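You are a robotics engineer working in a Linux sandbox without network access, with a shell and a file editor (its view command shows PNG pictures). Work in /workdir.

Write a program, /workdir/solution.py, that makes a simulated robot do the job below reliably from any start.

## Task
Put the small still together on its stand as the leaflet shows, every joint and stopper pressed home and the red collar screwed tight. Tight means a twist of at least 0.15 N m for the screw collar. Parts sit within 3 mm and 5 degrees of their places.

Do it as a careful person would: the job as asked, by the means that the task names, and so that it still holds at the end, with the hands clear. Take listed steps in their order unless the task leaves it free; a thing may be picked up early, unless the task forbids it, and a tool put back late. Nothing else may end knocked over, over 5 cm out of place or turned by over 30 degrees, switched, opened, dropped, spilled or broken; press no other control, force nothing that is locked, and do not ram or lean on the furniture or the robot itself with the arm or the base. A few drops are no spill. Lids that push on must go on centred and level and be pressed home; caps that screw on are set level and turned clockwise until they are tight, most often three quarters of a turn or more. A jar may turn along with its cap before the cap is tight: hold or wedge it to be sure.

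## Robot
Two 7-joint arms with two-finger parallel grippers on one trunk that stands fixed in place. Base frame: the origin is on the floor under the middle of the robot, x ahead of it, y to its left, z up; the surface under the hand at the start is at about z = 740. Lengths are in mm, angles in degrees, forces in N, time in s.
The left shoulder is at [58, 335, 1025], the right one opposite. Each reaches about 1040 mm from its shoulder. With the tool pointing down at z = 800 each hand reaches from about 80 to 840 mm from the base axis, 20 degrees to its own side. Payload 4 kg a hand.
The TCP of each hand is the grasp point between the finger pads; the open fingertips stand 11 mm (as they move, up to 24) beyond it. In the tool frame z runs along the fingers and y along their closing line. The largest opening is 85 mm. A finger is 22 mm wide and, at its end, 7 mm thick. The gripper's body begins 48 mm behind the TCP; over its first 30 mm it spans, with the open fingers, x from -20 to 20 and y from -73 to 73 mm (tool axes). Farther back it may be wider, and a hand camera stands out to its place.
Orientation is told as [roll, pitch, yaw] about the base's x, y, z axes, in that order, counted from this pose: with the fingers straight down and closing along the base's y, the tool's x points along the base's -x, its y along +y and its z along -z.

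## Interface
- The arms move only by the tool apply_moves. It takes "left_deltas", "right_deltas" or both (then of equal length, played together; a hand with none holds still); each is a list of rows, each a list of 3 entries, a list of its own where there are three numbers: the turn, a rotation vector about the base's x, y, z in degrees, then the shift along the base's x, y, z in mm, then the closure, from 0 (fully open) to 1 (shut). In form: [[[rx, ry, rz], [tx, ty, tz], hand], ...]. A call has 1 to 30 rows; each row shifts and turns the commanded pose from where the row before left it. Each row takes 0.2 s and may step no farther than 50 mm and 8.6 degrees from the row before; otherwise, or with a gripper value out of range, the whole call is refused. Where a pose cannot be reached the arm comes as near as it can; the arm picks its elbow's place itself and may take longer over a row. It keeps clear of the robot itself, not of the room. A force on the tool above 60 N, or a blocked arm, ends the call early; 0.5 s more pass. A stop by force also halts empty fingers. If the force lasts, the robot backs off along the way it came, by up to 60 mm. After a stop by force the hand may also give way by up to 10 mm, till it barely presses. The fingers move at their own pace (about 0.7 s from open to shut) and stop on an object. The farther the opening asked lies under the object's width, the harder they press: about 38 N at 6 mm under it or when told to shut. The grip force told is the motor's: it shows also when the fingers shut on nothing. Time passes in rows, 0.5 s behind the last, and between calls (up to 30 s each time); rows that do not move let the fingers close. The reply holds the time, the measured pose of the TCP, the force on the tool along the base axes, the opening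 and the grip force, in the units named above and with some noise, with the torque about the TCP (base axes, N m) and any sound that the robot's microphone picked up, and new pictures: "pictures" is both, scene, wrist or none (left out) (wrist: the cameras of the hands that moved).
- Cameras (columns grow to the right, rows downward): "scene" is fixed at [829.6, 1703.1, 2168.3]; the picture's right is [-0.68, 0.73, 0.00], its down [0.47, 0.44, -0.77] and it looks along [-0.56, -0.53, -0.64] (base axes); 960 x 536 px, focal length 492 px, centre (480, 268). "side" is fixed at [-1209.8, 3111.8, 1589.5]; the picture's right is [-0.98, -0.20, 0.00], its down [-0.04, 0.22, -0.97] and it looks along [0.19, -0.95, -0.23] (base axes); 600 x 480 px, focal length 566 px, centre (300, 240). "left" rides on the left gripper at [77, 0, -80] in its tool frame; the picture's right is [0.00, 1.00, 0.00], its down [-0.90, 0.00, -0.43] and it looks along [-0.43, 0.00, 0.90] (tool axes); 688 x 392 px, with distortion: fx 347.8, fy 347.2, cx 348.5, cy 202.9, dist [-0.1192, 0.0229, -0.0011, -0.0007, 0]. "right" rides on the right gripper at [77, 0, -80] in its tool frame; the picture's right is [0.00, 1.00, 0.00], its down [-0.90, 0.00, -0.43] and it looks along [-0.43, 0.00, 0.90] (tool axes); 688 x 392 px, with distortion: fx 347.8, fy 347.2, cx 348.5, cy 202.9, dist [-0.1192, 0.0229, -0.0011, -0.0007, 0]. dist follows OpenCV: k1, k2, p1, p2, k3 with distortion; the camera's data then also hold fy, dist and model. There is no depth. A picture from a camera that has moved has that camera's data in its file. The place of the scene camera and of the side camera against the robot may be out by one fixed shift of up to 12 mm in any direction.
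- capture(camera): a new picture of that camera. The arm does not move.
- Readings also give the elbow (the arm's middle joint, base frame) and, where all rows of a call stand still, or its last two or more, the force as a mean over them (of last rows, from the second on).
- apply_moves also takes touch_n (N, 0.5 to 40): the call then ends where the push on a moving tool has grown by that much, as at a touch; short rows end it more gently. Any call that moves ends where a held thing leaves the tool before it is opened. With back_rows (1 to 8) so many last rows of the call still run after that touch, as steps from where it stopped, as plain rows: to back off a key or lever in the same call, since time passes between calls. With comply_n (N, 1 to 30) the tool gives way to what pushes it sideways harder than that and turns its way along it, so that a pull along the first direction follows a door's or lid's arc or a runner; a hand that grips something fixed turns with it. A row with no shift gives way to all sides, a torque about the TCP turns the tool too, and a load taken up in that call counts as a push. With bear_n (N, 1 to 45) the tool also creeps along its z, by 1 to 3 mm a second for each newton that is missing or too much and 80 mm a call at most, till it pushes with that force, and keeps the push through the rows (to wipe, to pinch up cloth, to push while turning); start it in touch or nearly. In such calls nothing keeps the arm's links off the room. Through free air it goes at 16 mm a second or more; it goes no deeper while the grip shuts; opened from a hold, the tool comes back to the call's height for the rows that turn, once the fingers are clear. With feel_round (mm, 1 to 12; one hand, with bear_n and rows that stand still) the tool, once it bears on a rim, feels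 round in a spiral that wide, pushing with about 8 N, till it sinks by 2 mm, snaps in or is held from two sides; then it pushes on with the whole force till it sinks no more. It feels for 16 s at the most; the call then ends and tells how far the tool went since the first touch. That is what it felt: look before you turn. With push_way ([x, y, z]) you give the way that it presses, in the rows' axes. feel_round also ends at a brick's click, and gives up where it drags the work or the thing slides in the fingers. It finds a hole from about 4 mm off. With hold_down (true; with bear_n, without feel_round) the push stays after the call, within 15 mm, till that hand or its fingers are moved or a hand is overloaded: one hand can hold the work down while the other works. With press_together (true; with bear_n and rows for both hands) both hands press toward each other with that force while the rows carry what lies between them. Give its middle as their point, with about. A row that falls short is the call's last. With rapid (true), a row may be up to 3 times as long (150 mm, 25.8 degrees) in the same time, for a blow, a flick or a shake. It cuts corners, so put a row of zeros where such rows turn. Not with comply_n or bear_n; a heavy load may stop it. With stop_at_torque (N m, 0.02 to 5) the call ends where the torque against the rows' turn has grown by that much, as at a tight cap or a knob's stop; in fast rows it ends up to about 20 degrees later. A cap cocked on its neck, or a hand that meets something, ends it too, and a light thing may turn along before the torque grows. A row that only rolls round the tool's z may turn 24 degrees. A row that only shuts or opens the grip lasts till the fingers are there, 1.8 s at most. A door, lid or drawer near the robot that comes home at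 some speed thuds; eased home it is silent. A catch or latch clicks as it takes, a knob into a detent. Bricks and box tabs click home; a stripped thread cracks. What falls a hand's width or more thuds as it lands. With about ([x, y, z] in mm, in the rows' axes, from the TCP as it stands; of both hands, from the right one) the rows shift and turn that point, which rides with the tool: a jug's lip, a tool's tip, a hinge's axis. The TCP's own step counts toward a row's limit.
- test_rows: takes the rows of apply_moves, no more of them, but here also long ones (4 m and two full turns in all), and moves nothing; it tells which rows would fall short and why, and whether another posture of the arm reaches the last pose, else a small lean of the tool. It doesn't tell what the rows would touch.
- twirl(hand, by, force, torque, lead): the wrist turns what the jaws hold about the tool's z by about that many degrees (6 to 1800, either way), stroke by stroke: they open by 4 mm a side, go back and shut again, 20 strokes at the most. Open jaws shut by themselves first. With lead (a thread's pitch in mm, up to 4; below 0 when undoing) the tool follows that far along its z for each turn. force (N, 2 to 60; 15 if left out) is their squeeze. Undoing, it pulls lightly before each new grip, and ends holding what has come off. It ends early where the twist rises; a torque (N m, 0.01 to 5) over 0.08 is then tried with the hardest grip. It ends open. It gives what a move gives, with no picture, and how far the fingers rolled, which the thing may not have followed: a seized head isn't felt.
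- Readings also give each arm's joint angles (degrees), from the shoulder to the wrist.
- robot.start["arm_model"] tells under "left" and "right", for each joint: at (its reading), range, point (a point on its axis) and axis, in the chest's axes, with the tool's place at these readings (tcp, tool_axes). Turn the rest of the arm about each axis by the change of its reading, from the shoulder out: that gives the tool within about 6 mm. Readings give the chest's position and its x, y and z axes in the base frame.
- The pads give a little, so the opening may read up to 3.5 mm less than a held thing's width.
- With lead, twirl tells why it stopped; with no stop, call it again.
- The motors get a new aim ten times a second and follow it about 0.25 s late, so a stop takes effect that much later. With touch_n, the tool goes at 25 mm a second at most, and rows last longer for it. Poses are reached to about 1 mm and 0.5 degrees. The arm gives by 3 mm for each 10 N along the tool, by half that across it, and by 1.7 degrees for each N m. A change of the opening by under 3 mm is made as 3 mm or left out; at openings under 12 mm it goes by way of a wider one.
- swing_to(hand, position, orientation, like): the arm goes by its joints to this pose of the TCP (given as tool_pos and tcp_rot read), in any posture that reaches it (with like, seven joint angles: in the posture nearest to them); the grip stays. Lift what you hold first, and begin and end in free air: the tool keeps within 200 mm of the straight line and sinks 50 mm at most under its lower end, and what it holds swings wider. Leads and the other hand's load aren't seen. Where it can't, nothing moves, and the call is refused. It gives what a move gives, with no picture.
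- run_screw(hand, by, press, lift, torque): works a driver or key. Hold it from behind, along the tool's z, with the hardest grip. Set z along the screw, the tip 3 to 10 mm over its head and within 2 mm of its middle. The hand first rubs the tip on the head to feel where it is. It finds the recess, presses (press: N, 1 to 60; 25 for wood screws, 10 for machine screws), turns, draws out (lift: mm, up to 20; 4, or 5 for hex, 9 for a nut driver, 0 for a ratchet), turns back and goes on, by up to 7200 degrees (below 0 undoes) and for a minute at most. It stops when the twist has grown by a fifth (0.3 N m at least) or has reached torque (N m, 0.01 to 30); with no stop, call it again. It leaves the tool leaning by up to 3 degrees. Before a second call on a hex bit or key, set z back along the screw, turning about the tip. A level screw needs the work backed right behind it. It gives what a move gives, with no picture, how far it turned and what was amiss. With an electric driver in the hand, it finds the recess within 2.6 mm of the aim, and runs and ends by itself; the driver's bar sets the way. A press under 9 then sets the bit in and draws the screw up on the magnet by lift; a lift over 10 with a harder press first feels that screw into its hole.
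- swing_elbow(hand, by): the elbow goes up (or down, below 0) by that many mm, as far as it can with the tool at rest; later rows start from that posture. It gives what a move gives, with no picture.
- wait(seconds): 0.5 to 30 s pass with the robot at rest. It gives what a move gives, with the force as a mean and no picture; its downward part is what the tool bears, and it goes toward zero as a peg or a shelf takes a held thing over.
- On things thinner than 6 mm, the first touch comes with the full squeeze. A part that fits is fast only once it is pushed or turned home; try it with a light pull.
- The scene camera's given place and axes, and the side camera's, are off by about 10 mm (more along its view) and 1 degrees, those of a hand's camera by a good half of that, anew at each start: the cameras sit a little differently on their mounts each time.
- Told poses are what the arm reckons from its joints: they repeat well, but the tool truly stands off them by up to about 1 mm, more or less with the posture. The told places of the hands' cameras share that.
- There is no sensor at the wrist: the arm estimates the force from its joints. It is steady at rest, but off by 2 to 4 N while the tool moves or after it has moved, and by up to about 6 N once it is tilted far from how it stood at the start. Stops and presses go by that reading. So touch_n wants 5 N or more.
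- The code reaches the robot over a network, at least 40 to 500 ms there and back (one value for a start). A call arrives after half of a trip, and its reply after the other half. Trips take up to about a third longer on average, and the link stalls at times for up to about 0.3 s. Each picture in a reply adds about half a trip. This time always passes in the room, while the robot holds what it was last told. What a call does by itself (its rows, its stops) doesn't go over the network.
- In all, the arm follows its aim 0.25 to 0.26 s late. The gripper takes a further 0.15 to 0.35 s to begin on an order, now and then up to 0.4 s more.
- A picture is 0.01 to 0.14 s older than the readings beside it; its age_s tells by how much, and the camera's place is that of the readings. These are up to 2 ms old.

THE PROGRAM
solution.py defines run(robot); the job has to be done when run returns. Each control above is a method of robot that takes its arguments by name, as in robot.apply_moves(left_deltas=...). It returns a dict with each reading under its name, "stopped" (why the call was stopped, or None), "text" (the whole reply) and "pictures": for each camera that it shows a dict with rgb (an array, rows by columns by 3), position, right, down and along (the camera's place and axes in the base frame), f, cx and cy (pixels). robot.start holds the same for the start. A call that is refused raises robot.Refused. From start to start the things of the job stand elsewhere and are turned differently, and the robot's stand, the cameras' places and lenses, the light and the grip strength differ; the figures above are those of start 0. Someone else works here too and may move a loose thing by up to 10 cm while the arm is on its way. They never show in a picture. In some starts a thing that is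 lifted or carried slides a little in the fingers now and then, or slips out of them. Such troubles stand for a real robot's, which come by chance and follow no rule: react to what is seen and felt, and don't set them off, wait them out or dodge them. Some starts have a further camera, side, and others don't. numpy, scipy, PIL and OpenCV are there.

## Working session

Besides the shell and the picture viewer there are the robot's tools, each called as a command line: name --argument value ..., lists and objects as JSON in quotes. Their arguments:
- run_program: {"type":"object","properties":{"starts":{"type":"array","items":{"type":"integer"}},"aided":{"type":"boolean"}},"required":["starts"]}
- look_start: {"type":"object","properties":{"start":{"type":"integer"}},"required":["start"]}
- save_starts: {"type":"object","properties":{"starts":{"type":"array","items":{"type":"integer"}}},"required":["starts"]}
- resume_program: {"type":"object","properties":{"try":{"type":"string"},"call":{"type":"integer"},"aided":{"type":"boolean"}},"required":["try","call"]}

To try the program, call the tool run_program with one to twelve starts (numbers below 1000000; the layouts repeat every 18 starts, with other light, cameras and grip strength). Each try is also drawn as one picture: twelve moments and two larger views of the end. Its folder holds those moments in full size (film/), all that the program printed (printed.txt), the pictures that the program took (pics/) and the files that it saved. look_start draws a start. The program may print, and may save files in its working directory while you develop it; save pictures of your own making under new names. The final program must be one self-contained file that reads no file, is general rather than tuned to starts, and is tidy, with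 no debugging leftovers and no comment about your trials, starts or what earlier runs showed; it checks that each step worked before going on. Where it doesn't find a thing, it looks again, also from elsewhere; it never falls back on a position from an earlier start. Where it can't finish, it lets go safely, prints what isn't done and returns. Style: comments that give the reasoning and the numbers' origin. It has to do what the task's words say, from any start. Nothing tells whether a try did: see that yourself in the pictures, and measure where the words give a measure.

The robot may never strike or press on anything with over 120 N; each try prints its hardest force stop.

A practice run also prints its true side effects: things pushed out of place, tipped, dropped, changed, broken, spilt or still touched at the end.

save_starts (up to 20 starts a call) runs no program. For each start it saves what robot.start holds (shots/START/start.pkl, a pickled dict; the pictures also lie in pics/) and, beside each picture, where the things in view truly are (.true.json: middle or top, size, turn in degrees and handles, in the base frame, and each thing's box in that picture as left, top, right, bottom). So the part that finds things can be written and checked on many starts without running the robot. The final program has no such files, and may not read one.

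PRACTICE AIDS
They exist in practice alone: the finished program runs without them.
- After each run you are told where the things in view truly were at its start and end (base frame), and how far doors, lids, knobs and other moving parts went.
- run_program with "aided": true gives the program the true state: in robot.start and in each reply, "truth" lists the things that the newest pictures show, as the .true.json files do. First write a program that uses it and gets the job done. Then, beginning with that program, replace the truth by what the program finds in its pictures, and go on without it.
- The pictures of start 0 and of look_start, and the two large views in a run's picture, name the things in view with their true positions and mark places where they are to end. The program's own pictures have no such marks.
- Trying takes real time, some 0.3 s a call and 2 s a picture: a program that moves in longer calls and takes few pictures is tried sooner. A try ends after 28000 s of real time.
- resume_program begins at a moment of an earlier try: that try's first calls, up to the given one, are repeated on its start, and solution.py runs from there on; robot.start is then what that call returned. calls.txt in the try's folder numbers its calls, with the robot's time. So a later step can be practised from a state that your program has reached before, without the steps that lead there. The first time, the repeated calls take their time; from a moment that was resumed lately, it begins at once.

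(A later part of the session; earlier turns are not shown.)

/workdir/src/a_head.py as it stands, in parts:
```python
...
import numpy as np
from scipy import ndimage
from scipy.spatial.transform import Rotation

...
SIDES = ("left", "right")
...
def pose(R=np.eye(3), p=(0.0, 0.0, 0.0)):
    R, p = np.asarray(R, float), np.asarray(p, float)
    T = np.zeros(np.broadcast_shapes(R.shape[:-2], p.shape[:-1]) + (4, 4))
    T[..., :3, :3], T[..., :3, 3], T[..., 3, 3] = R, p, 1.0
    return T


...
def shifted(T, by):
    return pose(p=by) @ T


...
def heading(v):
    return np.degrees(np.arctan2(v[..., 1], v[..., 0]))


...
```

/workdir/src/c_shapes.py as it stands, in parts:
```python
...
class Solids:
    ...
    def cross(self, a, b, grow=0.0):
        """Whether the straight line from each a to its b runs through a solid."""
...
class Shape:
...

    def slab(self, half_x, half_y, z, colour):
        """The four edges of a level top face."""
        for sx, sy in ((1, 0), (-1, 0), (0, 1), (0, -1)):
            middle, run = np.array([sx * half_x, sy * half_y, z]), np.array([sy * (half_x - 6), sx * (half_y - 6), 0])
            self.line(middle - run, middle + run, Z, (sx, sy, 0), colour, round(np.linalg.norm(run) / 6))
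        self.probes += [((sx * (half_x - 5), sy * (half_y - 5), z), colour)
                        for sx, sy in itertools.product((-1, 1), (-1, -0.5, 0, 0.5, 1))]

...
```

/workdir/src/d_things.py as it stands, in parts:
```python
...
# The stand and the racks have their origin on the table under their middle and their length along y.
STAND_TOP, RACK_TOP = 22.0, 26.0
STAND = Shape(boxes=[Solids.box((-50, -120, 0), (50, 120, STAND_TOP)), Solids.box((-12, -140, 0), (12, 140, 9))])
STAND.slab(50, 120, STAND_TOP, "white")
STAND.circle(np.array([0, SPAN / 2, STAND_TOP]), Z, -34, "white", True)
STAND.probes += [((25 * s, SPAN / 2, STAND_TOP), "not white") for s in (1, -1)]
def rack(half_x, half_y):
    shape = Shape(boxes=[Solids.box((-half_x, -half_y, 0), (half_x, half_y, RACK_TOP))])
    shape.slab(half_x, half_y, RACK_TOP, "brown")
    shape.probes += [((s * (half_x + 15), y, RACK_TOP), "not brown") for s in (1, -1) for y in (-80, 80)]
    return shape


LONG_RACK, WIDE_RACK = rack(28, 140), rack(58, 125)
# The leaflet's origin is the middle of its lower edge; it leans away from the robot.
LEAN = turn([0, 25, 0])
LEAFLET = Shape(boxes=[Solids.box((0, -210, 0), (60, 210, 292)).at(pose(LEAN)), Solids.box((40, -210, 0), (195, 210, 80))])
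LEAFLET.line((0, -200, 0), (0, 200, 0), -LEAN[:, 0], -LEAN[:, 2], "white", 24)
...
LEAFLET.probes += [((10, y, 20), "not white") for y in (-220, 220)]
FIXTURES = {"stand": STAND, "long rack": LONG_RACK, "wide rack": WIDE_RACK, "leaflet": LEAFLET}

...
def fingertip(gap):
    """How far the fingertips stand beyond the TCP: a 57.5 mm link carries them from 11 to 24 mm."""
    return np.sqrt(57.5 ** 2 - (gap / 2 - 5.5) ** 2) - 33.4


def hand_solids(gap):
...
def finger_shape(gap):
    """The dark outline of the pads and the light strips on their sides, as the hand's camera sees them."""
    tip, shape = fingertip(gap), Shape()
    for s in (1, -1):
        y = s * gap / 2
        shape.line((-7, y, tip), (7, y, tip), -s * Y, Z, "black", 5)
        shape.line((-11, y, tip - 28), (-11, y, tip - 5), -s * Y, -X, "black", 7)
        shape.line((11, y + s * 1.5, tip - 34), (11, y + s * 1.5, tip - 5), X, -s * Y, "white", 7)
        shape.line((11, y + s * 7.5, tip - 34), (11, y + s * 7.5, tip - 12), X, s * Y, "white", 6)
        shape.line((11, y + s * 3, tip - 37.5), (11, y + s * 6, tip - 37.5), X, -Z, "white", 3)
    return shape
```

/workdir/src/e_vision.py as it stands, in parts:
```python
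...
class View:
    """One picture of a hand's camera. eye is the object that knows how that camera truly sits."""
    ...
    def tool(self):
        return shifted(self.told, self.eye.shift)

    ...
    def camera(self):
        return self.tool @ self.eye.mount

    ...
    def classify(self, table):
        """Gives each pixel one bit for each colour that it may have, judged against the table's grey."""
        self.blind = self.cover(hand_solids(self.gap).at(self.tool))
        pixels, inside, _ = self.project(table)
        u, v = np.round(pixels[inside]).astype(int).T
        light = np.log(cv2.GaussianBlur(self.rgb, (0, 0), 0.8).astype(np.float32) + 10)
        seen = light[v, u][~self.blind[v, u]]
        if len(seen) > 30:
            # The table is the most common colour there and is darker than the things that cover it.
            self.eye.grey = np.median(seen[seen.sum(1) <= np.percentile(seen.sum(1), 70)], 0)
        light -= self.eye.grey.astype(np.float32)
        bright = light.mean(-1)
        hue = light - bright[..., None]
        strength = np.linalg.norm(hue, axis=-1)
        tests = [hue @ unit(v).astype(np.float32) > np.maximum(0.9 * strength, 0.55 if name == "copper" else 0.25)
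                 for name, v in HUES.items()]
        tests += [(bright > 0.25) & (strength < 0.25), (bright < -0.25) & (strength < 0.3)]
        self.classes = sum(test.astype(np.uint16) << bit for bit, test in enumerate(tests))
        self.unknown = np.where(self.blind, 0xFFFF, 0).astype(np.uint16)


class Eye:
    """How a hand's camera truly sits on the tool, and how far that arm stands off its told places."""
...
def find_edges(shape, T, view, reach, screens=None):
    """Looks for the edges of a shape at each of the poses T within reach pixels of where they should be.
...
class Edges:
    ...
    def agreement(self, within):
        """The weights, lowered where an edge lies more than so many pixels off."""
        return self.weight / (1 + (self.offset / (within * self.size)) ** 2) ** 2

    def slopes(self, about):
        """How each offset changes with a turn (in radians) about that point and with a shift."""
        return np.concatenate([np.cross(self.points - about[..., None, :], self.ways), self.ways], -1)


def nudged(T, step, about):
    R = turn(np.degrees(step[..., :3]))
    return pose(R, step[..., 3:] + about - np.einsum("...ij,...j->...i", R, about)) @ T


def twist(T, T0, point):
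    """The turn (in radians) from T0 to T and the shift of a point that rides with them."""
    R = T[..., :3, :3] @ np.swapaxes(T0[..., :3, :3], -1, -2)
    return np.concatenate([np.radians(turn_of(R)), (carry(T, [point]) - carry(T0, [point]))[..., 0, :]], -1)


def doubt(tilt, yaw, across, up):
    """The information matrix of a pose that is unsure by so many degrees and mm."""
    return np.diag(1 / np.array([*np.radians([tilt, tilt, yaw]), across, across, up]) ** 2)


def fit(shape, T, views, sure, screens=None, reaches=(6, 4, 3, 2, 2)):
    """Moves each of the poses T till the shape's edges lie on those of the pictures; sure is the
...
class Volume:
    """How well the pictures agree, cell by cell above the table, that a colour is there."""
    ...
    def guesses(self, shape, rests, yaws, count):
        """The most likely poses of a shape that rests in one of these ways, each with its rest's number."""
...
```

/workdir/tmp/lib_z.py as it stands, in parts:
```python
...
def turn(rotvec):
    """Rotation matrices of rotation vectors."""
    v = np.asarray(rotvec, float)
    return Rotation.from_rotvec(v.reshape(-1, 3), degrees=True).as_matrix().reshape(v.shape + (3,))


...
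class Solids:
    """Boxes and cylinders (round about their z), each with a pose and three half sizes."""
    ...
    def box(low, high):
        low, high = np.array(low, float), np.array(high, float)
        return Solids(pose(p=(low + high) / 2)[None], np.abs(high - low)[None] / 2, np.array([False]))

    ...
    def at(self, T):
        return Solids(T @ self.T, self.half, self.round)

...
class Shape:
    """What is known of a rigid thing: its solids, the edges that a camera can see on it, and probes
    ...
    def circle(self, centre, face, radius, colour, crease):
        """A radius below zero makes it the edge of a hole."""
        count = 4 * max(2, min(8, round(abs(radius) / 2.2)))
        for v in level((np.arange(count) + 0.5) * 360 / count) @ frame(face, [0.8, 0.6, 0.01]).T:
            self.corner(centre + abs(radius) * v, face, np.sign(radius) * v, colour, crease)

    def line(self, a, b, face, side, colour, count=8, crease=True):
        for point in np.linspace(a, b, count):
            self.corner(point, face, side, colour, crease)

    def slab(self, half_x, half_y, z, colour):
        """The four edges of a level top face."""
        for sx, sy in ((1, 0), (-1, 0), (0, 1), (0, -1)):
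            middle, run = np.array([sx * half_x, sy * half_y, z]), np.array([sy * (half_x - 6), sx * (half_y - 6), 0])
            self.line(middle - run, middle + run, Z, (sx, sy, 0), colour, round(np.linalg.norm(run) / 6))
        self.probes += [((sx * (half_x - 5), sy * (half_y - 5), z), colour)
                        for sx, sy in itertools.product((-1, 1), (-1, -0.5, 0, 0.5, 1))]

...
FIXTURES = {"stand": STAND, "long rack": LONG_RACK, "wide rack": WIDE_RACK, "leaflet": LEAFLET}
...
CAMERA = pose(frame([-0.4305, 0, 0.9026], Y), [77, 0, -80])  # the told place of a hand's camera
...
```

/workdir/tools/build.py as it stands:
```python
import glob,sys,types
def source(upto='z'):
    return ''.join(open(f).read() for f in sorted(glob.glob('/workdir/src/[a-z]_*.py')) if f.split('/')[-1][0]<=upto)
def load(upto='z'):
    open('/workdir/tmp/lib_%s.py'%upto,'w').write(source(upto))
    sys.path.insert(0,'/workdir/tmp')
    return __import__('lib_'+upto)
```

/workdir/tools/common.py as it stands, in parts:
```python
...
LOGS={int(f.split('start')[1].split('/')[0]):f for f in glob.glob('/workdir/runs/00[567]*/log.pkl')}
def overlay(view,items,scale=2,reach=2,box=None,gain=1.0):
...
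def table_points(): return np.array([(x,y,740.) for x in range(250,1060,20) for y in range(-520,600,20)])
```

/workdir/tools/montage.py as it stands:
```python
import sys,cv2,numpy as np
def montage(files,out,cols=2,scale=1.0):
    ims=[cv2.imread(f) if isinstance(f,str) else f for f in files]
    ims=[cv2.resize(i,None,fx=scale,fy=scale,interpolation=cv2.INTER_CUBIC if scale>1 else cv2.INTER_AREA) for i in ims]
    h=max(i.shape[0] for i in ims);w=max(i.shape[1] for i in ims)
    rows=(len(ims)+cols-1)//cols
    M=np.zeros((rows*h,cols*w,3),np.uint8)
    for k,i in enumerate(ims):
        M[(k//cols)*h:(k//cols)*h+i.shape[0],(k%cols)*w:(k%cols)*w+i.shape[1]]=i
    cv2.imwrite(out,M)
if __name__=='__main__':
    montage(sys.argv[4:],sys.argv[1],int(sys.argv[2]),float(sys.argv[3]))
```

View /workdir/tmp/m1.png

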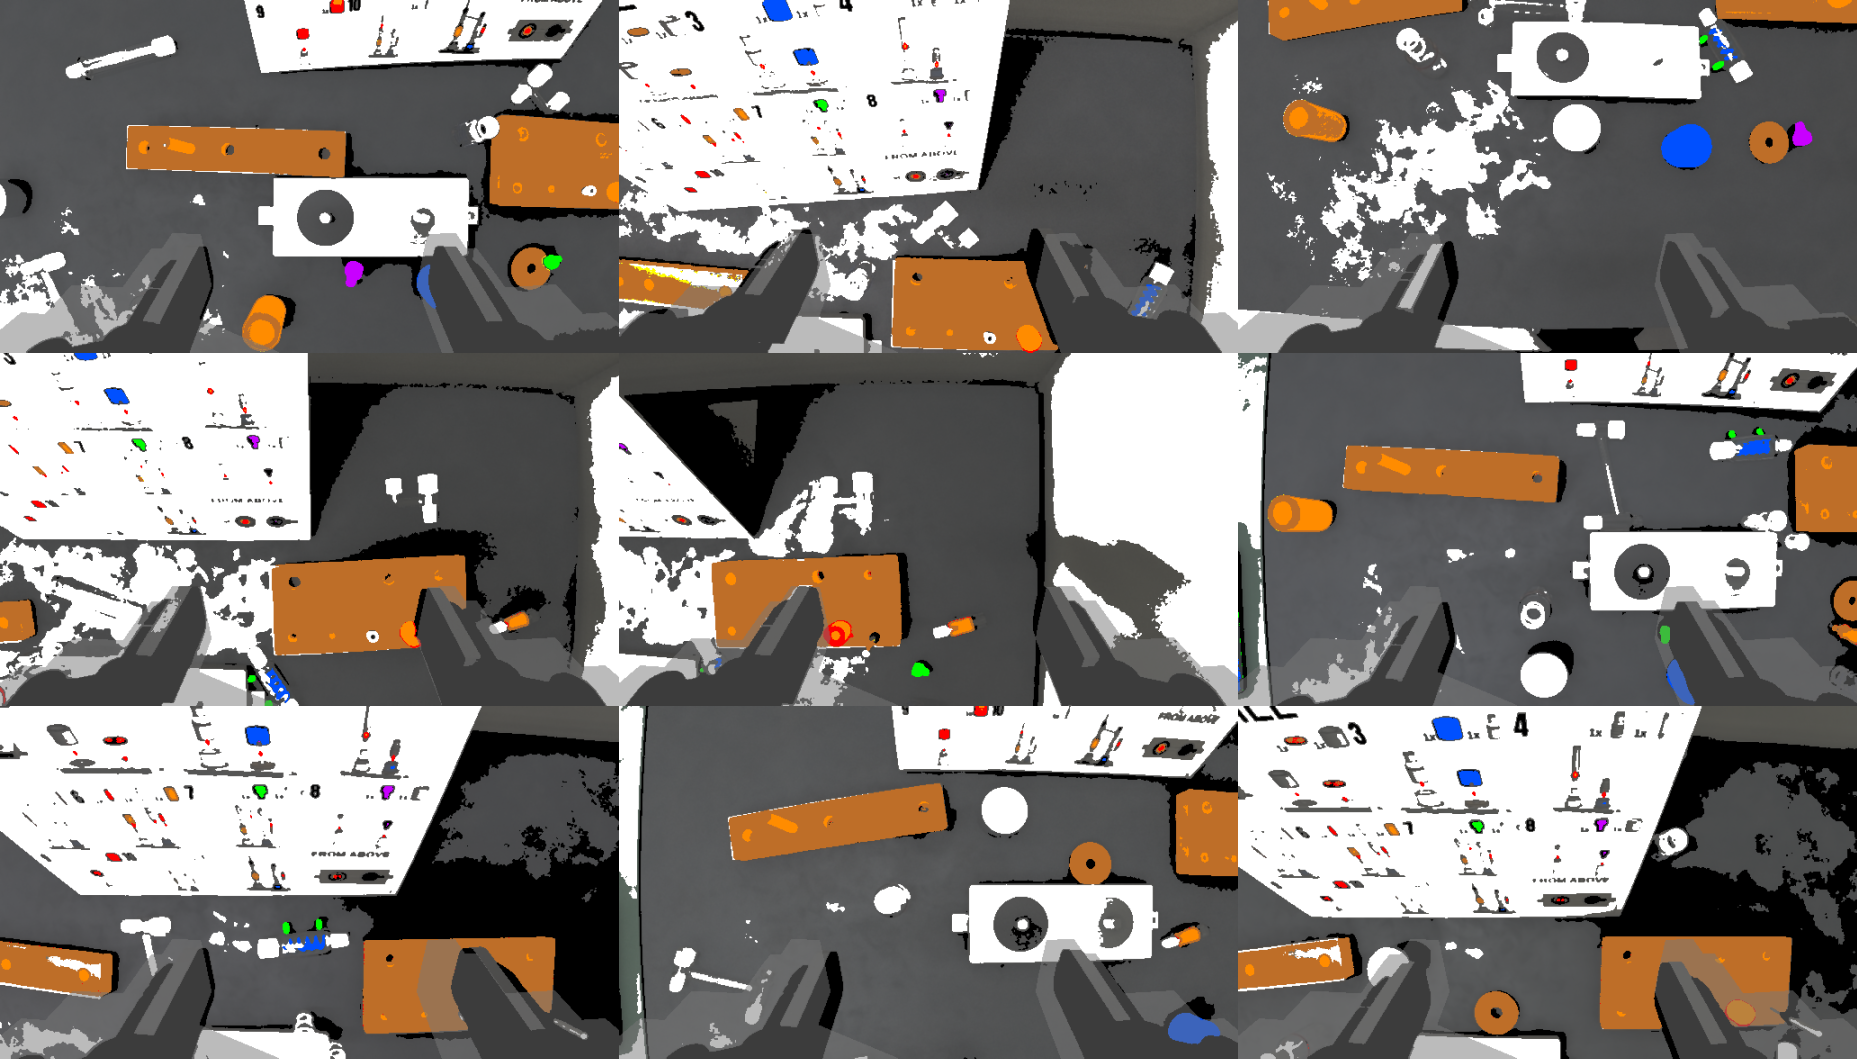

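```bash
cd /workdir && python - <<'E'
s=open('src/e_vision.py').read()
old=s[s.index("        light -= self.eye.grey"):s.index("        tests = [hue @")]
new='''        light -= self.eye.grey.astype(np.float32)
        bright = light.mean(-1)
        hue = light - bright[..., None]
        strength = np.linalg.norm(hue, axis=-1)
        # Sheen and shadows change the table's brightness slowly, so that is followed from place to place.
        small, plain, around = bright[::4, ::4], ((strength < 0.15) & ~self.blind)[::4, ::4], 0.0
        for _ in range(4):
            weight = (plain & (np.abs(small - around) < 0.2)).astype(np.float32)
            around = cv2.GaussianBlur(weight * small, (0, 0), 5) / (cv2.GaussianBlur(weight, (0, 0), 5) + 0.02)
        bright -= cv2.resize(around, bright.shape[::-1])
'''
s=s.replace(old,new)
s+='''

def calibrate(views, things, reaches=(8, 6, 4, 3, 2, 2, 2)):
    """Fits both cameras' mounts, both arms' shifts and the poses of these things (pairs of shape and
    pose) to all views at once. The hand's own fingers tell where its camera sits, the things seen from
    several places how it is turned. Returns the poses."""
    eyes = list({id(v.eye): v.eye for v in views}.values())
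    poses = [T for _, T in things]
    count = 9 * len(eyes) + 6 * len(things)
    for reach in reaches:
        A, b = np.zeros((count, count)), np.zeros(count)
        for view in views:
            k, R, place = 9 * eyes.index(view.eye), view.tool[:3, :3], view.camera[:3, 3]
            hand = hand_solids(view.gap).at(view.tool)
            for i, (shape, T) in enumerate([(finger_shape(view.gap), view.tool), *zip((s for s, _ in things), poses)]):
                e = find_edges(shape, T[None], view, reach, hand if i else None)
                J = np.zeros((e.offset.shape[1], count))
                J[:, k:k + 6] = -(e.slopes(place[None])[0].reshape(-1, 2, 3) @ R).reshape(-1, 6)
                if i:
                    J[:, k + 6:k + 9] = -e.ways[0]
                    J[:, 9 * len(eyes) + 6 * i - 6:][:, :6] = e.slopes(T[None, :3, 3])[0]
                w = (e.agreement(0.5 + 0.5 * reach) / e.size ** 2)[0]
                A, b = A + (J.T * w) @ J, b + (J.T * w) @ e.offset[0]
        for n, eye in enumerate(eyes):
            # The task gives about 6 mm and 0.6 degrees for a mount and 1 mm for an arm.
            k = 9 * n
            A[k:k + 9, k:k + 9] += block_diag(doubt(0.6, 0.6, 6, 6), np.eye(3) * 2)
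            b[k:k + 9] -= np.concatenate([doubt(0.6, 0.6, 6, 6) @ twist(eye.mount, CAMERA, (0, 0, 0)), 2 * eye.shift])
        for n, T in enumerate(poses):
            k = 9 * len(eyes) + 6 * n
            A[k:k + 6, k:k + 6] += doubt(0.02, 5, 10, 10)
            b[k:k + 3] -= doubt(0.02, 5, 10, 10)[:3, :3] @ np.cross(Z, T[:3, 2])
        step = np.linalg.solve(A, b)
        for n, eye in enumerate(eyes):
            eye.mount = nudged(eye.mount, step[9 * n:9 * n + 6], eye.mount[:3, 3])
            eye.shift = eye.shift + step[9 * n + 6:9 * n + 9]
        poses = [nudged(T, s, T[:3, 3]) for T, s in zip(poses, step[9 * len(eyes):].reshape(-1, 6))]
    return poses


def rough_mount(view):
    """A first guess at the camera's place from the open fingers: the shift that puts most of their
    edges on edges of the picture, out of all within 12 mm."""
    shape = finger_shape(view.gap)
    shifts = np.array(list(itertools.product(np.arange(-12, 12.1, 2.0), repeat=3)))
    e = find_edges(shape, view.tool @ pose(p=-shifts), view, 4)
    view.eye.mount = shifted(view.eye.mount, shifts[np.argmax(e.agreement(6).sum(1))])
'''
open('src/e_vision.py','w').write(s)
s=open('src/a_head.py').read().replace("from scipy import ndimage\n","from scipy.linalg import block_diag\n");open('src/a_head.py','w').write(s)
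E
cat > tmp/k.py <<'E'
import sys;sys.path.insert(0,'tools')
from common import *
cal=pickle.load(open('tmp/cal.pkl','rb'))
ims=[];out={}
for s in sorted(LOGS):
    log,TR=pickle.load(open(LOGS[s],'rb'));t0=time.time()
    eyes={k:Eye() for k in SIDES}
    V=[View(e['pic'],eyes[e['side']],e['gap']) for e in log]
    for k,side in enumerate(SIDES):
        f=[v for v,e in zip(V,log) if e['side']==side and e['tag']=='survey']
        rough_mount(f[0]);m0=eyes[side].mount[:3,3]-CAMERA[:3,3]
        calibrate([v for v,e in zip(V,log) if e['side']==side and e['tag']in('survey','fingers')],[])
        print(s,side,m0,twist(eyes[side].mount,CAMERA,(0,0,0))*[57,57,57,1,1,1],twist(CAMERA@cal[s][0][k],CAMERA,(0,0,0))*[57,57,57,1,1,1])
    S=[v for v,e in zip(V,log) if e['tag']=='survey']
    for v in S: v.classify(table_points())
    vol=Volume(S,(240,-700),(1040,700));P={}
    for n,sh in FIXTURES.items():
        g=vol.guesses(sh,[pose(p=(0,0,740))],np.arange(-16,17,2.) if 'rack' in n else np.arange(-6,7,1.5),6)
        T,a,c=fit(sh,np.array([x[0] for x in g]),S,doubt(0.2,5,10,3),reaches=(8,6,4,3,2));i=np.argmax(a);P[n]=T[i]
        print('   ',n,T[i,:3,3],heading(T[i,:3,0]).round(1),'%.2f %.2f %d'%(g[i][2],a[i]/c[i],c[i]),end=';')
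    print(time.time()-t0)
    out[s]=P
    if s in (1,5): ims+= [overlay(v,[(FIXTURES[n],P[n]) for n in P]+[(finger_shape(v.gap),v.tool)],1.4) for v in (S[1],S[8])]
    if s==5:break
montage(ims,'tmp/m1.png',2,1)
E
python tmp/k.py
```

```text
0 left [ 2.  0. -2.] [-0.08  0.53  0.03  0.94 -0.41 -3.29] [-0.02  0.51  0.13  0.82  0.31 -2.96]
0 right [ 0. -6. -6.] [ 0.02 -0.25 -0.25 -0.55 -6.36 -5.98] [ 0.05 -0.44 -0.2   0.41 -6.12 -6.21]
    stand [545.42   9.55 737.91] 0.0 0.88 0.61 516;    long rack [655.15 303.01 740.99] 0.1 0.83 0.21 280;    wide rack [ 672.8  -266.36  739.31] -5.0 0.88 0.30 246;    leaflet [762.89   3.92 741.36] 0.9 0.82 0.57 122;1.6815478801727295
1 left [ 2. -2. -2.] [ 0.19 -0.25 -0.01  2.41 -2.37 -2.24] [ 0.11 -0.3  -0.06  3.   -1.86 -1.17]
1 right [  0.   4. -10.] [-0.02 -0.03 -0.03 -1.06  4.73 -9.07] [-0.   -0.1   0.11 -0.4   5.37 -9.88]
    stand [594.89  58.06 738.41] -0.0 0.95 0.61 546;    long rack [679.36 236.76 742.04] -2.3 0.88 0.19 236;    wide rack [ 663.97 -228.41  740.63] -2.1 0.92 0.23 295;    leaflet [798.61  -3.52 736.94] 4.4 0.86 0.63 123;1.5964903831481934
2 left [-4.  2. -2.] [-0.42  0.31  0.58 -5.19  2.36 -2.81] [-0.39  0.17  0.8  -4.39  2.66 -3.38]
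2 right [  4.   4. -10.] [ 0.03 -0.17  0.03  2.52  4.86 -8.74] [ 0.13 -0.33  0.31  3.19  5.85 -9.07]
    stand [545.2    8.22 738.93] -0.2 0.96 0.46 519;    long rack [630.22 257.18 741.34] 5.0 0.91 0.11 291;    wide rack [ 667.23 -276.1   740.95] -2.9 0.88 0.19 281;    leaflet [766.08  11.67 736.15] -0.0 0.88 0.53 112;1.6608219146728516
3 left [10. -2. -2.] [ 0.07  0.13 -0.2   8.86 -1.49 -2.15] [ 0.02  0.07 -0.06  8.78 -1.2  -1.16]
3 right [-2. -2.  0.] [ 0.33 -0.3  -0.07 -3.66 -0.92  1.23] [ 0.42 -0.43  0.09 -3.21 -0.27  1.25]
    stand [545.64 -87.01 737.44] 0.0 0.83 0.60 458;    long rack [655.88 201.64 741.98] 0.2 0.80 0.12 302;    wide rack [ 685.37 -380.98  741.33] -4.0 0.86 0.26 204;    leaflet [767.03 -86.69 740.31] 0.0 0.79 0.49 110;1.638340950012207
4 left [ 6.  2. -6.] [-0.13  0.23  0.01  4.45  1.64 -6.47] [-0.06  0.19  0.14  4.74  2.33 -6.53]
4 right [-2. -4.  4.] [-0.12  0.26  0.67 -1.85 -3.59  2.49] [-0.02  0.38  0.9  -1.68 -2.67  1.44]
    stand [544.91  59.07 739.05] -0.1 0.94 0.49 520;    long rack [675.4  324.38 741.23] -1.6 0.93 0.20 213;    wide rack [ 661.56 -207.64  740.18] -1.8 0.82 0.24 310;    leaflet [757.75 129.96 740.86] 0.2 0.87 0.50 121;1.765770435333252
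5 left [  6.  -4. -10.] [-0.04  0.37 -0.26  4.3  -3.77 -9.88] [ 0.04  0.21 -0.26  4.3  -3.15 -8.44]
5 right [ 0.  2. -8.] [ 0.1  -0.55 -0.37  1.24  1.28 -6.92] [ 0.22 -0.68 -0.21  0.92  2.45 -6.29]
    stand [595.78  57.99 738.19] -0.1 0.94 0.58 540;    long rack [684.04 401.15 739.15] 6.3 0.87 0.16 199;    wide rack [ 734.16 -225.4   740.21] 3.1 0.88 0.21 278;    leaflet [817.74  60.96 736.7 ] -0.1 0.85 0.79 111;1.6192622184753418
```

View /workdir/tmp/m1.png

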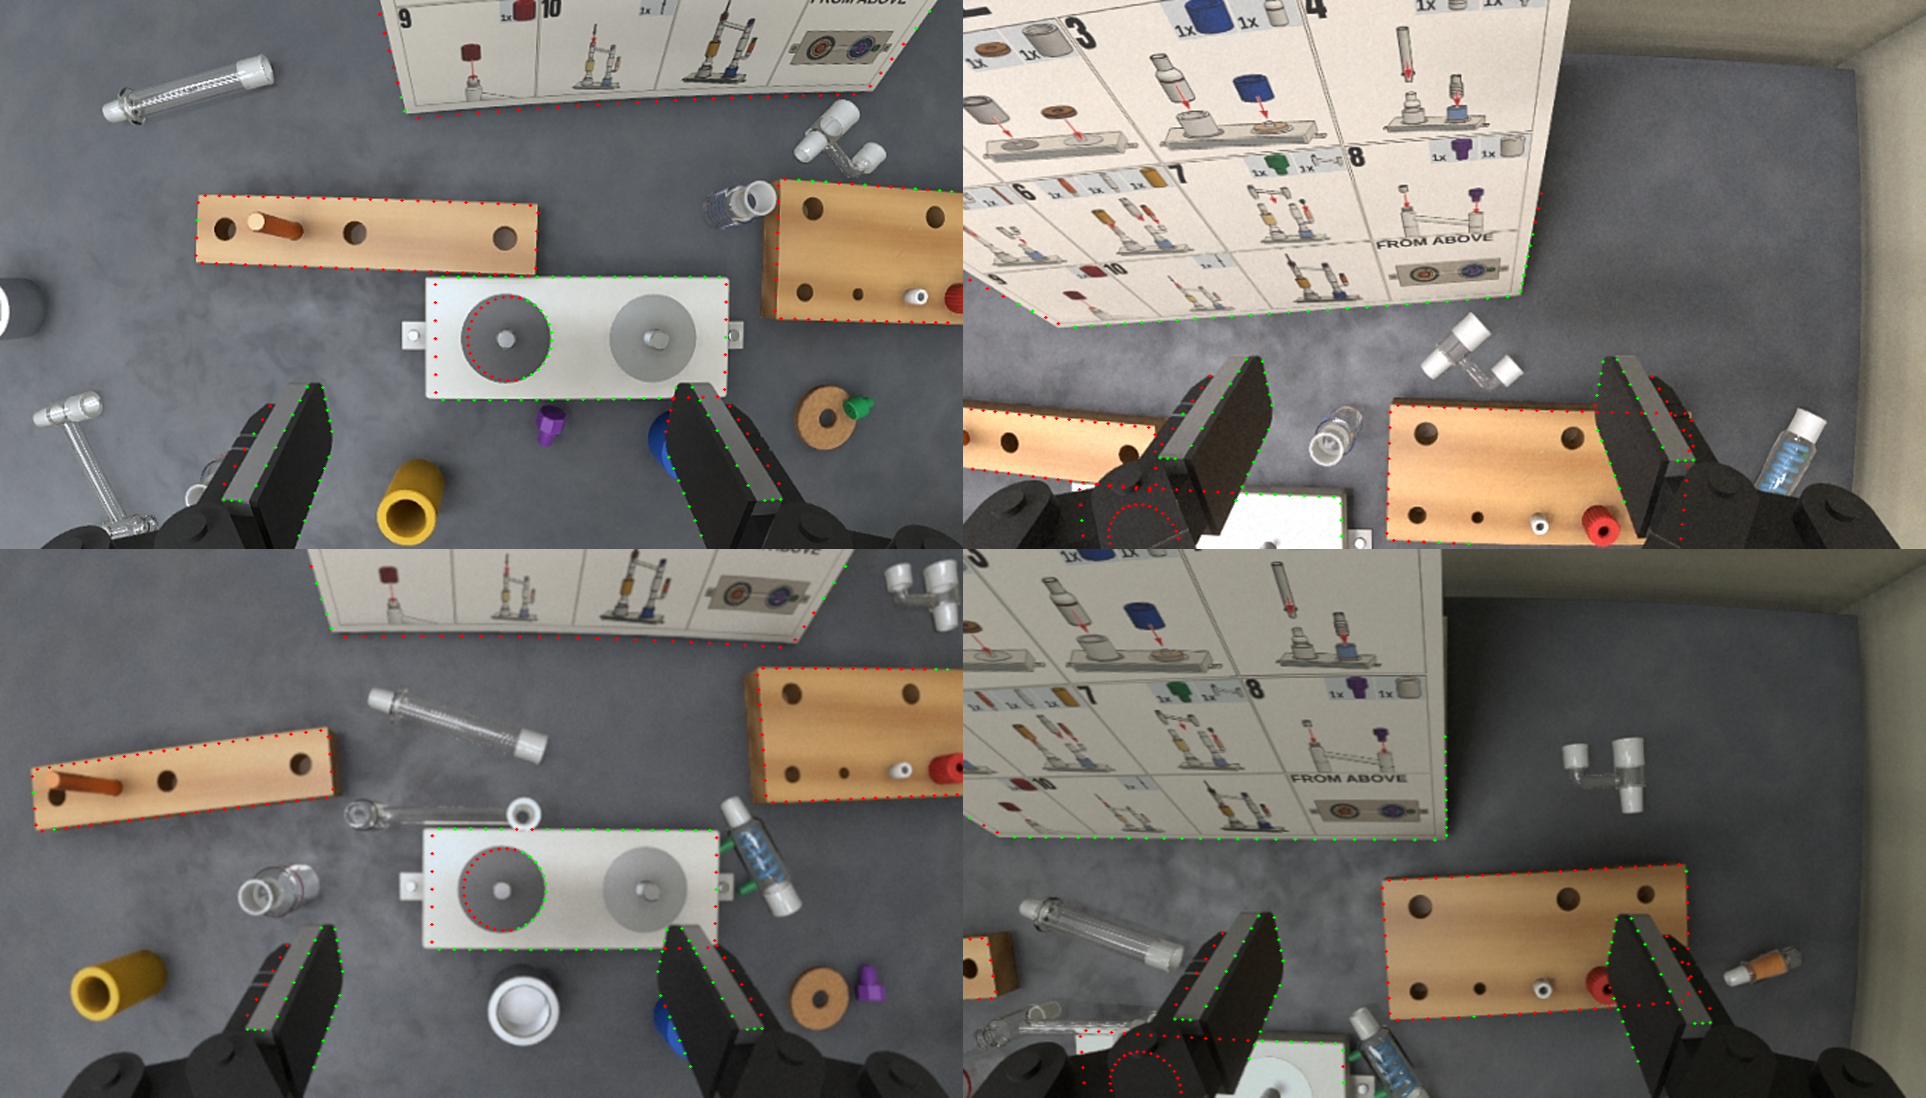

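```bash
cd /workdir && cat > tools/fitfix.py <<'E'
import sys;sys.path.insert(0,'tools')
from common import *
import lib_z as L
names='sx sy disc discy top lx ly wx wy lean leafy leafz tipo tipc lowx lowy stripin stripout stripx back fscale'.split()
p0=np.array([50,125,36,60,22,28,140,58,125,25,210,0, 0,0,11,0,1.5,7.2,11,37.5,0.])
sig=np.array([3,3,3,1e-3,1e-3,3,3,3,3,5,5,3, 3,3,1e-3,1e-3,2,2,1e-3,2,1.])
def shapes(p):
    d=dict(zip(names,p))
    st=Shape(boxes=[Solids.box((-40,-110,0),(40,110,20))]);st.slab(50,125,22,'white');st.circle(np.array([0,60,22.]),Z,-36,'white',True)
    c=np.array(st.corners);n=len(c)-32
    c[:n,0]+=c[:n,6]*(d['sx']-50);c[:n,1]+=c[:n,7]*(d['sy']-125);c[n:,:3]-=c[n:,6:9]*(d['disc']-36);c[n:,1]+=d['discy']-60;st.corners=c
    out=[st]
    for a,b,ka,kb in((28,140,'lx','ly'),(58,125,'wx','wy')):
        r=Shape(boxes=[Solids.box((-20,-110,0),(20,110,20))]);r.slab(a,b,26,'white');c=np.array(r.corners);c[:,0]+=c[:,6]*(d[ka]-a);c[:,1]+=c[:,7]*(d[kb]-b);r.corners=c;out.append(r)
    LE=turn([0,d['lean'],0]);s=Shape()
    s.line((0,-200,0),(0,200,0),-LE[:,0],-LE[:,2],'white',24)
    for y in(-d['leafy'],d['leafy']): s.line(LE@(0,y,10),LE@(0,y,250),-LE[:,0],np.sign(y)*Y,'white',14)
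    return out+[s]
def fing(p,gap):
    d=dict(zip(names,p));u=(85-gap)/68
    tip=fingertip(gap)+d['tipo']*(1-u)+d['tipc']*u;sh=Shape()
    for s in(1,-1):
        y=s*gap/2
        sh.line((-7,y,tip),(7,y,tip),-s*Y,Z,'black',5)
        sh.line((-d['lowx'],y+s*d['lowy'],tip-28),(-d['lowx'],y+s*d['lowy'],tip-5),-s*Y,-X,'black',7)
        sh.line((d['stripx'],y+s*d['stripin'],tip-34),(d['stripx'],y+s*d['stripin'],tip-5),X,-s*Y,'white',7)
        sh.line((d['stripx'],y+s*d['stripout'],tip-34),(d['stripx'],y+s*d['stripout'],tip-12),X,s*Y,'white',6)
        sh.line((d['stripx'],y+s*3,tip-d['back']),(d['stripx'],y+s*6,tip-d['back']),X,-Z,'white',3)
    return sh
R={}
for s in sorted(LOGS):
    log,TR=pickle.load(open(LOGS[s],'rb'));eyes={k:Eye() for k in SIDES}
    V=[View(e['pic'],eyes[e['side']],e['gap']) for e in log]
    for v,e in zip(V,log): v.tag=e['tag'];v.l0=list(v.lens)
    for side in SIDES:
        rough_mount([v for v,e in zip(V,log) if e['side']==side and e['tag']=='survey'][0])
        calibrate([v for v,e in zip(V,log) if e['side']==side and e['tag']in('survey','fingers')],[])
    S=[v for v in V if v.tag=='survey']
    for v in S: v.classify(table_points())
    vol=Volume(S,(240,-700),(1040,700));P=[]
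    for (n,sh),sh2 in zip(FIXTURES.items(),shapes(p0)):
        g=vol.guesses(sh,[pose(p=(0,0,740))],np.arange(-16,17,2.) if 'rack' in n else np.arange(-6,7,1.5),6)
        sh2.solids=sh.solids
        T,a,c=fit(sh2,np.array([x[0] for x in g]),S,doubt(0.02,5,10,3),reaches=(8,6,4,3,2));P.append(T[np.argmax(a)])
    for v in S: v.classes=v.unknown=v.blind=None
    R[s]=(V,list(eyes.values()),P)
p=p0.copy();NP=len(p)
for it,reach in enumerate((5,4,3,2,2,2)):
    SH=shapes(p);dSH=[shapes(p+0.01*np.eye(NP)[j]) for j in range(12)]
    G=np.diag(1/sig**2);g=G@(p0-p);keep=[];res={}
    for s,(V,eyes,P) in R.items():
        n=18+24;A=np.zeros((n+NP,n+NP));b=np.zeros(n+NP)
        for v in V:
            v.lens=[v.l0[0]*(1+p[-1]/100),v.l0[1]*(1+p[-1]/100),*v.l0[2:]]
            k=9*eyes.index(v.eye);Rt=v.tool[:3,:3];hand=hand_solids(v.gap).at(v.tool);C=v.camera
            for i,(sh,T) in enumerate([(fing(p,v.gap),v.tool),*zip(SH,P)]):
                e=find_edges(sh,T[None],v,reach,hand if i else None);J=np.zeros((e.offset.shape[1],n+NP))
                if not e.shows.any():continue
                J[:,k:k+6]=-(e.slopes(C[None,:3,3])[0].reshape(-1,2,3)@Rt).reshape(-1,6)
                if i: J[:,k+6:k+9]=-e.ways[0];J[:,18+6*i-6:][:,:6]=e.slopes(T[None,:3,3])[0]
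                c0=np.array(sh.corners)[:,:3]
                for j in (range(12) if i else range(12,20)):
                    s2=dSH[j][i-1] if i else fing(p+0.01*np.eye(NP)[j],v.gap)
                    J[:,n+j]=np.sum(((np.array(s2.corners)[:,:3]-c0)/0.01)@T[:3,:3].T*e.ways[0],1)
                d=e.points[0]-C[:3,3];J[:,-1]=np.sum((d-np.outer(d@C[:3,2],C[:3,2]))*e.ways[0],1)/100
                w=(e.agreement(0.5+0.5*reach)/e.size**2)[0]*(0.3 if i==0 and v.tag!='fingers' else 1)
                A+=(J.T*w)@J;b+=(J.T*w)@e.offset[0]
                m=e.shows[0]&(e.weight[0]>0.3);res.setdefault((i,v.tag),[]).append(np.c_[(e.offset/e.size)[0][m],e.weight[0][m]])
        for m,eye in enumerate(eyes): A[9*m+6:9*m+9,9*m+6:9*m+9]+=2*np.eye(3);b[9*m+6:9*m+9]-=2*eye.shift
        for m,T in enumerate(P):
            k=18+6*m;A[k:k+6,k:k+6]+=doubt(0.02,5,10,10);b[k:k+3]-=doubt(0.02,5,10,10)[:3,:3]@np.cross(Z,T[:3,2])
        Ai=np.linalg.inv(A[:n,:n]);G+=A[n:,n:]-A[n:,:n]@Ai@A[:n,n:];g+=b[n:]-A[n:,:n]@Ai@b[:n];keep.append((Ai,A[:n,n:],b[:n]))
    dp=np.linalg.solve(G,g);p+=dp
    for (s,(V,eyes,P)),(Ai,B,b) in zip(R.items(),keep):
        st=Ai@(b-B@dp)
        for m,eye in enumerate(eyes): eye.mount=nudged(eye.mount,st[9*m:9*m+6],eye.mount[:3,3]);eye.shift=eye.shift+st[9*m+6:9*m+9]
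        for m in range(4):P[m]=nudged(P[m],st[18+6*m:24+6*m],P[m][:3,3])
print({k:round(float(x),2) for k,x in zip(names,p)})
print({k:np.median(np.abs(np.concatenate(r)[:,0])).round(2).item() for k,r in res.items()})
for s,(V,eyes,P) in R.items():
    print(s,*[np.r_[T[:3,3],heading(T[:3,0])].round(1) for T in P],eyes[0].shift,eyes[1].shift)
pickle.dump({s:([(e.mount,e.shift) for e in eyes],P) for s,(V,eyes,P) in R.items()},open('tmp/fix.pkl','wb'))
E
sed -i 's/STAND.slab(50, 120/STAND.slab(50, 125/; s/Z, -34, "white"/Z, -36, "white"/' src/d_things.py; time python tools/fitfix.py
```

```text
{'sx': 49.75, 'sy': 124.47, 'disc': 35.98, 'discy': 60.0, 'top': 22.0, 'lx': 28.17, 'ly': 140.23, 'wx': 58.05, 'wy': 125.1, 'lean': 28.76, 'leafy': 209.95, 'leafz': 0.0, 'tipo': 0.49, 'tipc': 0.31, 'lowx': 11.0, 'lowy': 0.0, 'stripin': 1.51, 'stripout': 6.6, 'stripx': 11.0, 'back': 37.42, 'fscale': 0.08}
{(0, 'start'): 0.1, (1, 'start'): 0.3, (2, 'start'): 0.14, (3, 'start'): 0.14, (4, 'start'): 0.21, (0, 'survey'): 0.11, (1, 'survey'): 0.28, (2, 'survey'): 0.13, (3, 'survey'): 0.14, (4, 'survey'): 0.2, (0, 'stand'): 0.11, (1, 'stand'): 0.37, (2, 'stand'): 0.16, (3, 'stand'): 0.17, (4, 'stand'): 0.17, (0, 'fingers'): 0.14, (2, 'fingers'): 0.13, (3, 'fingers'): 0.12, (1, 'fingers'): 0.37, (4, 'fingers'): 0.21}
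0 [544.8  12.7 737.5  -0. ] [654.7 302.7 739.    0.1] [ 672.5 -266.2  738.2   -4.9] [761.8   4.2 743.6   0.8] [-0.26 -0.5  -0.64] [0.26 0.5  0.64]
1 [595.5  60.9 738.3  -0.2] [680.2 236.7 739.9  -2.2] [ 664.3 -229.3  739.6   -2.1] [799.5  -4.9 745.2   4.3] [-0.46  0.67 -0.96] [ 0.46 -0.67  0.96]
2 [544.4  11.9 737.9  -0.1] [630.1 258.3 740.2   5.2] [ 666.6 -276.2  739.1   -3.1] [766.8  11.9 744.7   0. ] [-0.65  0.32 -0.12] [ 0.65 -0.32  0.12]
3 [545.1 -88.9 738.1  -0.1] [655.5 200.9 739.6  -0. ] [ 684.4 -379.6  739.7   -4.1] [767.4 -89.1 744.8  -0. ] [-0.09 -0.63 -0.67] [0.09 0.63 0.67]
4 [545.   62.1 737.6  -0.1] [675.3 324.8 739.5  -1.6] [ 662.2 -207.   739.    -1.9] [757.8 129.9 744.5   0. ] [-0.22 -0.2  -0.41] [0.22 0.2  0.41]
5 [594.8  61.2 737.2  -0.1] [684.6 402.4 738.1   6.3] [ 733.3 -225.4  738.7    3. ] [817.5  60.6 743.7   0. ] [-0.47  0.69 -0.62] [ 0.47 -0.69  0.62]
6 [595.4  62.9 737.6  -0.1] [710.3 318.6 739.4  10. ] [ 717.  -194.3  739.     5.8] [816.6  36.7 744.5  -0.1] [ 0.17  0.26 -0.35] [-0.17 -0.26  0.35]
7 [595.5  61.  737.9  -0.2] [740.1 375.4 739.3  -8. ] [ 707.1 -251.8  739.7   -2.9] [817.9  59.9 744.6  -0. ] [ 0.46 -0.71 -0.37] [-0.46  0.71  0.37]
8 [543.9  11.5 737.5  -0.1] [629.3 319.2 738.9   0.6] [ 635.7 -276.9  738.9   -0.1] [762.9  25.5 744.    0.5] [-1.05 -0.1  -0.91] [1.05 0.1  0.91]
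9 [594.5 -37.6 737.7  -0.1] [720.9 269.3 739.5  -4.2] [ 703.9 -331.4  738.5    0. ] [816.9 -36.4 744.2  -0. ] [-0.06 -0.18 -0.27] [0.06 0.19 0.27]
10 [544.7  11.9 737.5  -0.1] [ 651.1 -255.2  739.2    8.1] [ 623.8 -274.4  739.1    8.1] [767.   11.8 744.2   0. ] [-0.08  0.18 -0.58] [ 0.08 -0.18  0.58]
11 [594.5 -38.6 737.6  -0.1] [718.7 229.8 738.8   1.6] [ 727.6 -340.1  739.     4.7] [816.2 -55.3 744.1   0.9] [-0.22 -0.19 -0.56] [0.22 0.19 0.56]
12 [594.9 -37.9 737.7  -0.1] [725.4 259.2 739.1   8.1] [ 715.5 -340.9  738.9   -1.2] [799.1 -30.9 744.2   0.5] [-0.1  -0.28 -0.62] [0.1  0.28 0.62]
13 [543.7 -87.2 737.8  -0.1] [653.7 202.7 739.4   0.1] [ 658.3 -381.6  739.2   -0.1] [764.1 -86.8 736.5  -0.1] [-0.38  0.29 -0.4 ] [ 0.38 -0.29  0.4 ]
real	0m53.080s
user	0m50.801s
sys	0m1.120s
```

```bash
cd /workdir && python - <<'E'
s=open('src/d_things.py').read()
s=s.replace("STAND_TOP, RACK_TOP = 22.0, 26.0","STAND_TOP, RACK_TOP = 20.5, 26.0")
s=s.replace("Solids.box((-50, -120, 0), (50, 120, STAND_TOP)), Solids.box((-12, -140, 0), (12, 140, 9))","Solids.box((-50, -125, 0), (50, 125, STAND_TOP)), Solids.box((-12, -146, 0), (12, 146, 9))")
s=s.replace("STAND.slab(50, 125, STAND_TOP, \"white\")","STAND.slab(49.75, 124.5, STAND_TOP, \"white\", \"white\")")
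s=s.replace('shape.slab(half_x, half_y, RACK_TOP, "brown")','shape.slab(half_x + 0.1, half_y + 0.1, RACK_TOP, "white", "brown")')
s=s.replace("LEAN = turn([0, 25, 0])","LEAN = turn([0, 28.8, 0])")
s=s.replace("LEAFLET = Shape(boxes=[Solids.box((0, -210, 0), (60, 210, 292)).at(pose(LEAN)), Solids.box((40, -210, 0), (195, 210, 80))])",
"LEAFLET = Shape(boxes=[Solids.box((0, -210, 0), (8, 210, 298)).at(pose(LEAN)), Solids.box((0, -210, -5), (195, 210, 2)),\n                       Solids.box((60, -180, 0), (195, 180, 110))])")
s=s.replace("(gap / 2 - 5.5) ** 2) - 33.4","(gap / 2 - 5.5) ** 2) - 33.0")
s=s.replace("shape.line((11, y + s * 7.5, tip - 34), (11, y + s * 7.5, tip - 12)","shape.line((11, y + s * 6.6, tip - 34), (11, y + s * 6.6, tip - 12)")
s=s.replace('FIXTURES = {"stand": STAND, "long rack": LONG_RACK, "wide rack": WIDE_RACK, "leaflet": LEAFLET}','FIXTURES = {"stand": STAND, "leaflet": LEAFLET, "wide rack": WIDE_RACK, "long rack": LONG_RACK}')
open('src/d_things.py','w').write(s)
s=open('src/c_shapes.py').read()
s=s.replace("def slab(self, half_x, half_y, z, colour):","def slab(self, half_x, half_y, z, edge, colour):").replace("Z, (sx, sy, 0), colour, round(","Z, (sx, sy, 0), edge, round(")
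open('src/c_shapes.py','w').write(s)
E
cat > tmp/k.py <<'E'
import sys;sys.path.insert(0,'tools')
from common import *
import json
D={}
for s in range(18):
    T={}
    for f in glob.glob(f'shots/{s}/pics/*.true.json'):
        for t in json.load(open(f))['things']: T[t['name']]=t
    if s in LOGS: T.update(pickle.load(open(LOGS[s],'rb'))[1])
    for n,t in T.items():
        if 'tilt' in t: D.setdefault(n,[]).append((t['tilt'],int(t['centre'][2])))
for n,v in D.items(): print(n,len(v),sorted(set(v)))
E
python tmp/k.py
```

```text
heating block 18 [(0, 760)]
boiling flask 18 [(0, 781)]
copper gauze roll 18 [(0, 788)]
lagging sleeve 18 [(0, 772)]
cork mat 18 [(0, 744)]
cooling block 18 [(0, 759)]
graduated receiver 18 [(0, 774)]
sealing bush 18 [(0, 773)]
stem thermometer 18 [(0, 796)]
fractionating column 18 [(92, 755)]
vent adaptor 18 [(2, 770), (3, 770), (29, 760), (90, 751)]
coil condenser 18 [(0, 794), (79, 765), (90, 753), (90, 754)]
drying tube 18 [(90, 751)]
vent plug 18 [(90, 749), (90, 757)]
still bridge 18 [(3, 777), (90, 752)]
screw collar 18 [(0, 777)]
leaflet 10 [(0, 873)]
long glassware rack 11 [(0, 753)]
joint stopper 13 [(72, 751)]
wide glassware rack 9 [(0, 753)]
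tin 1 [(0, 765)]
```

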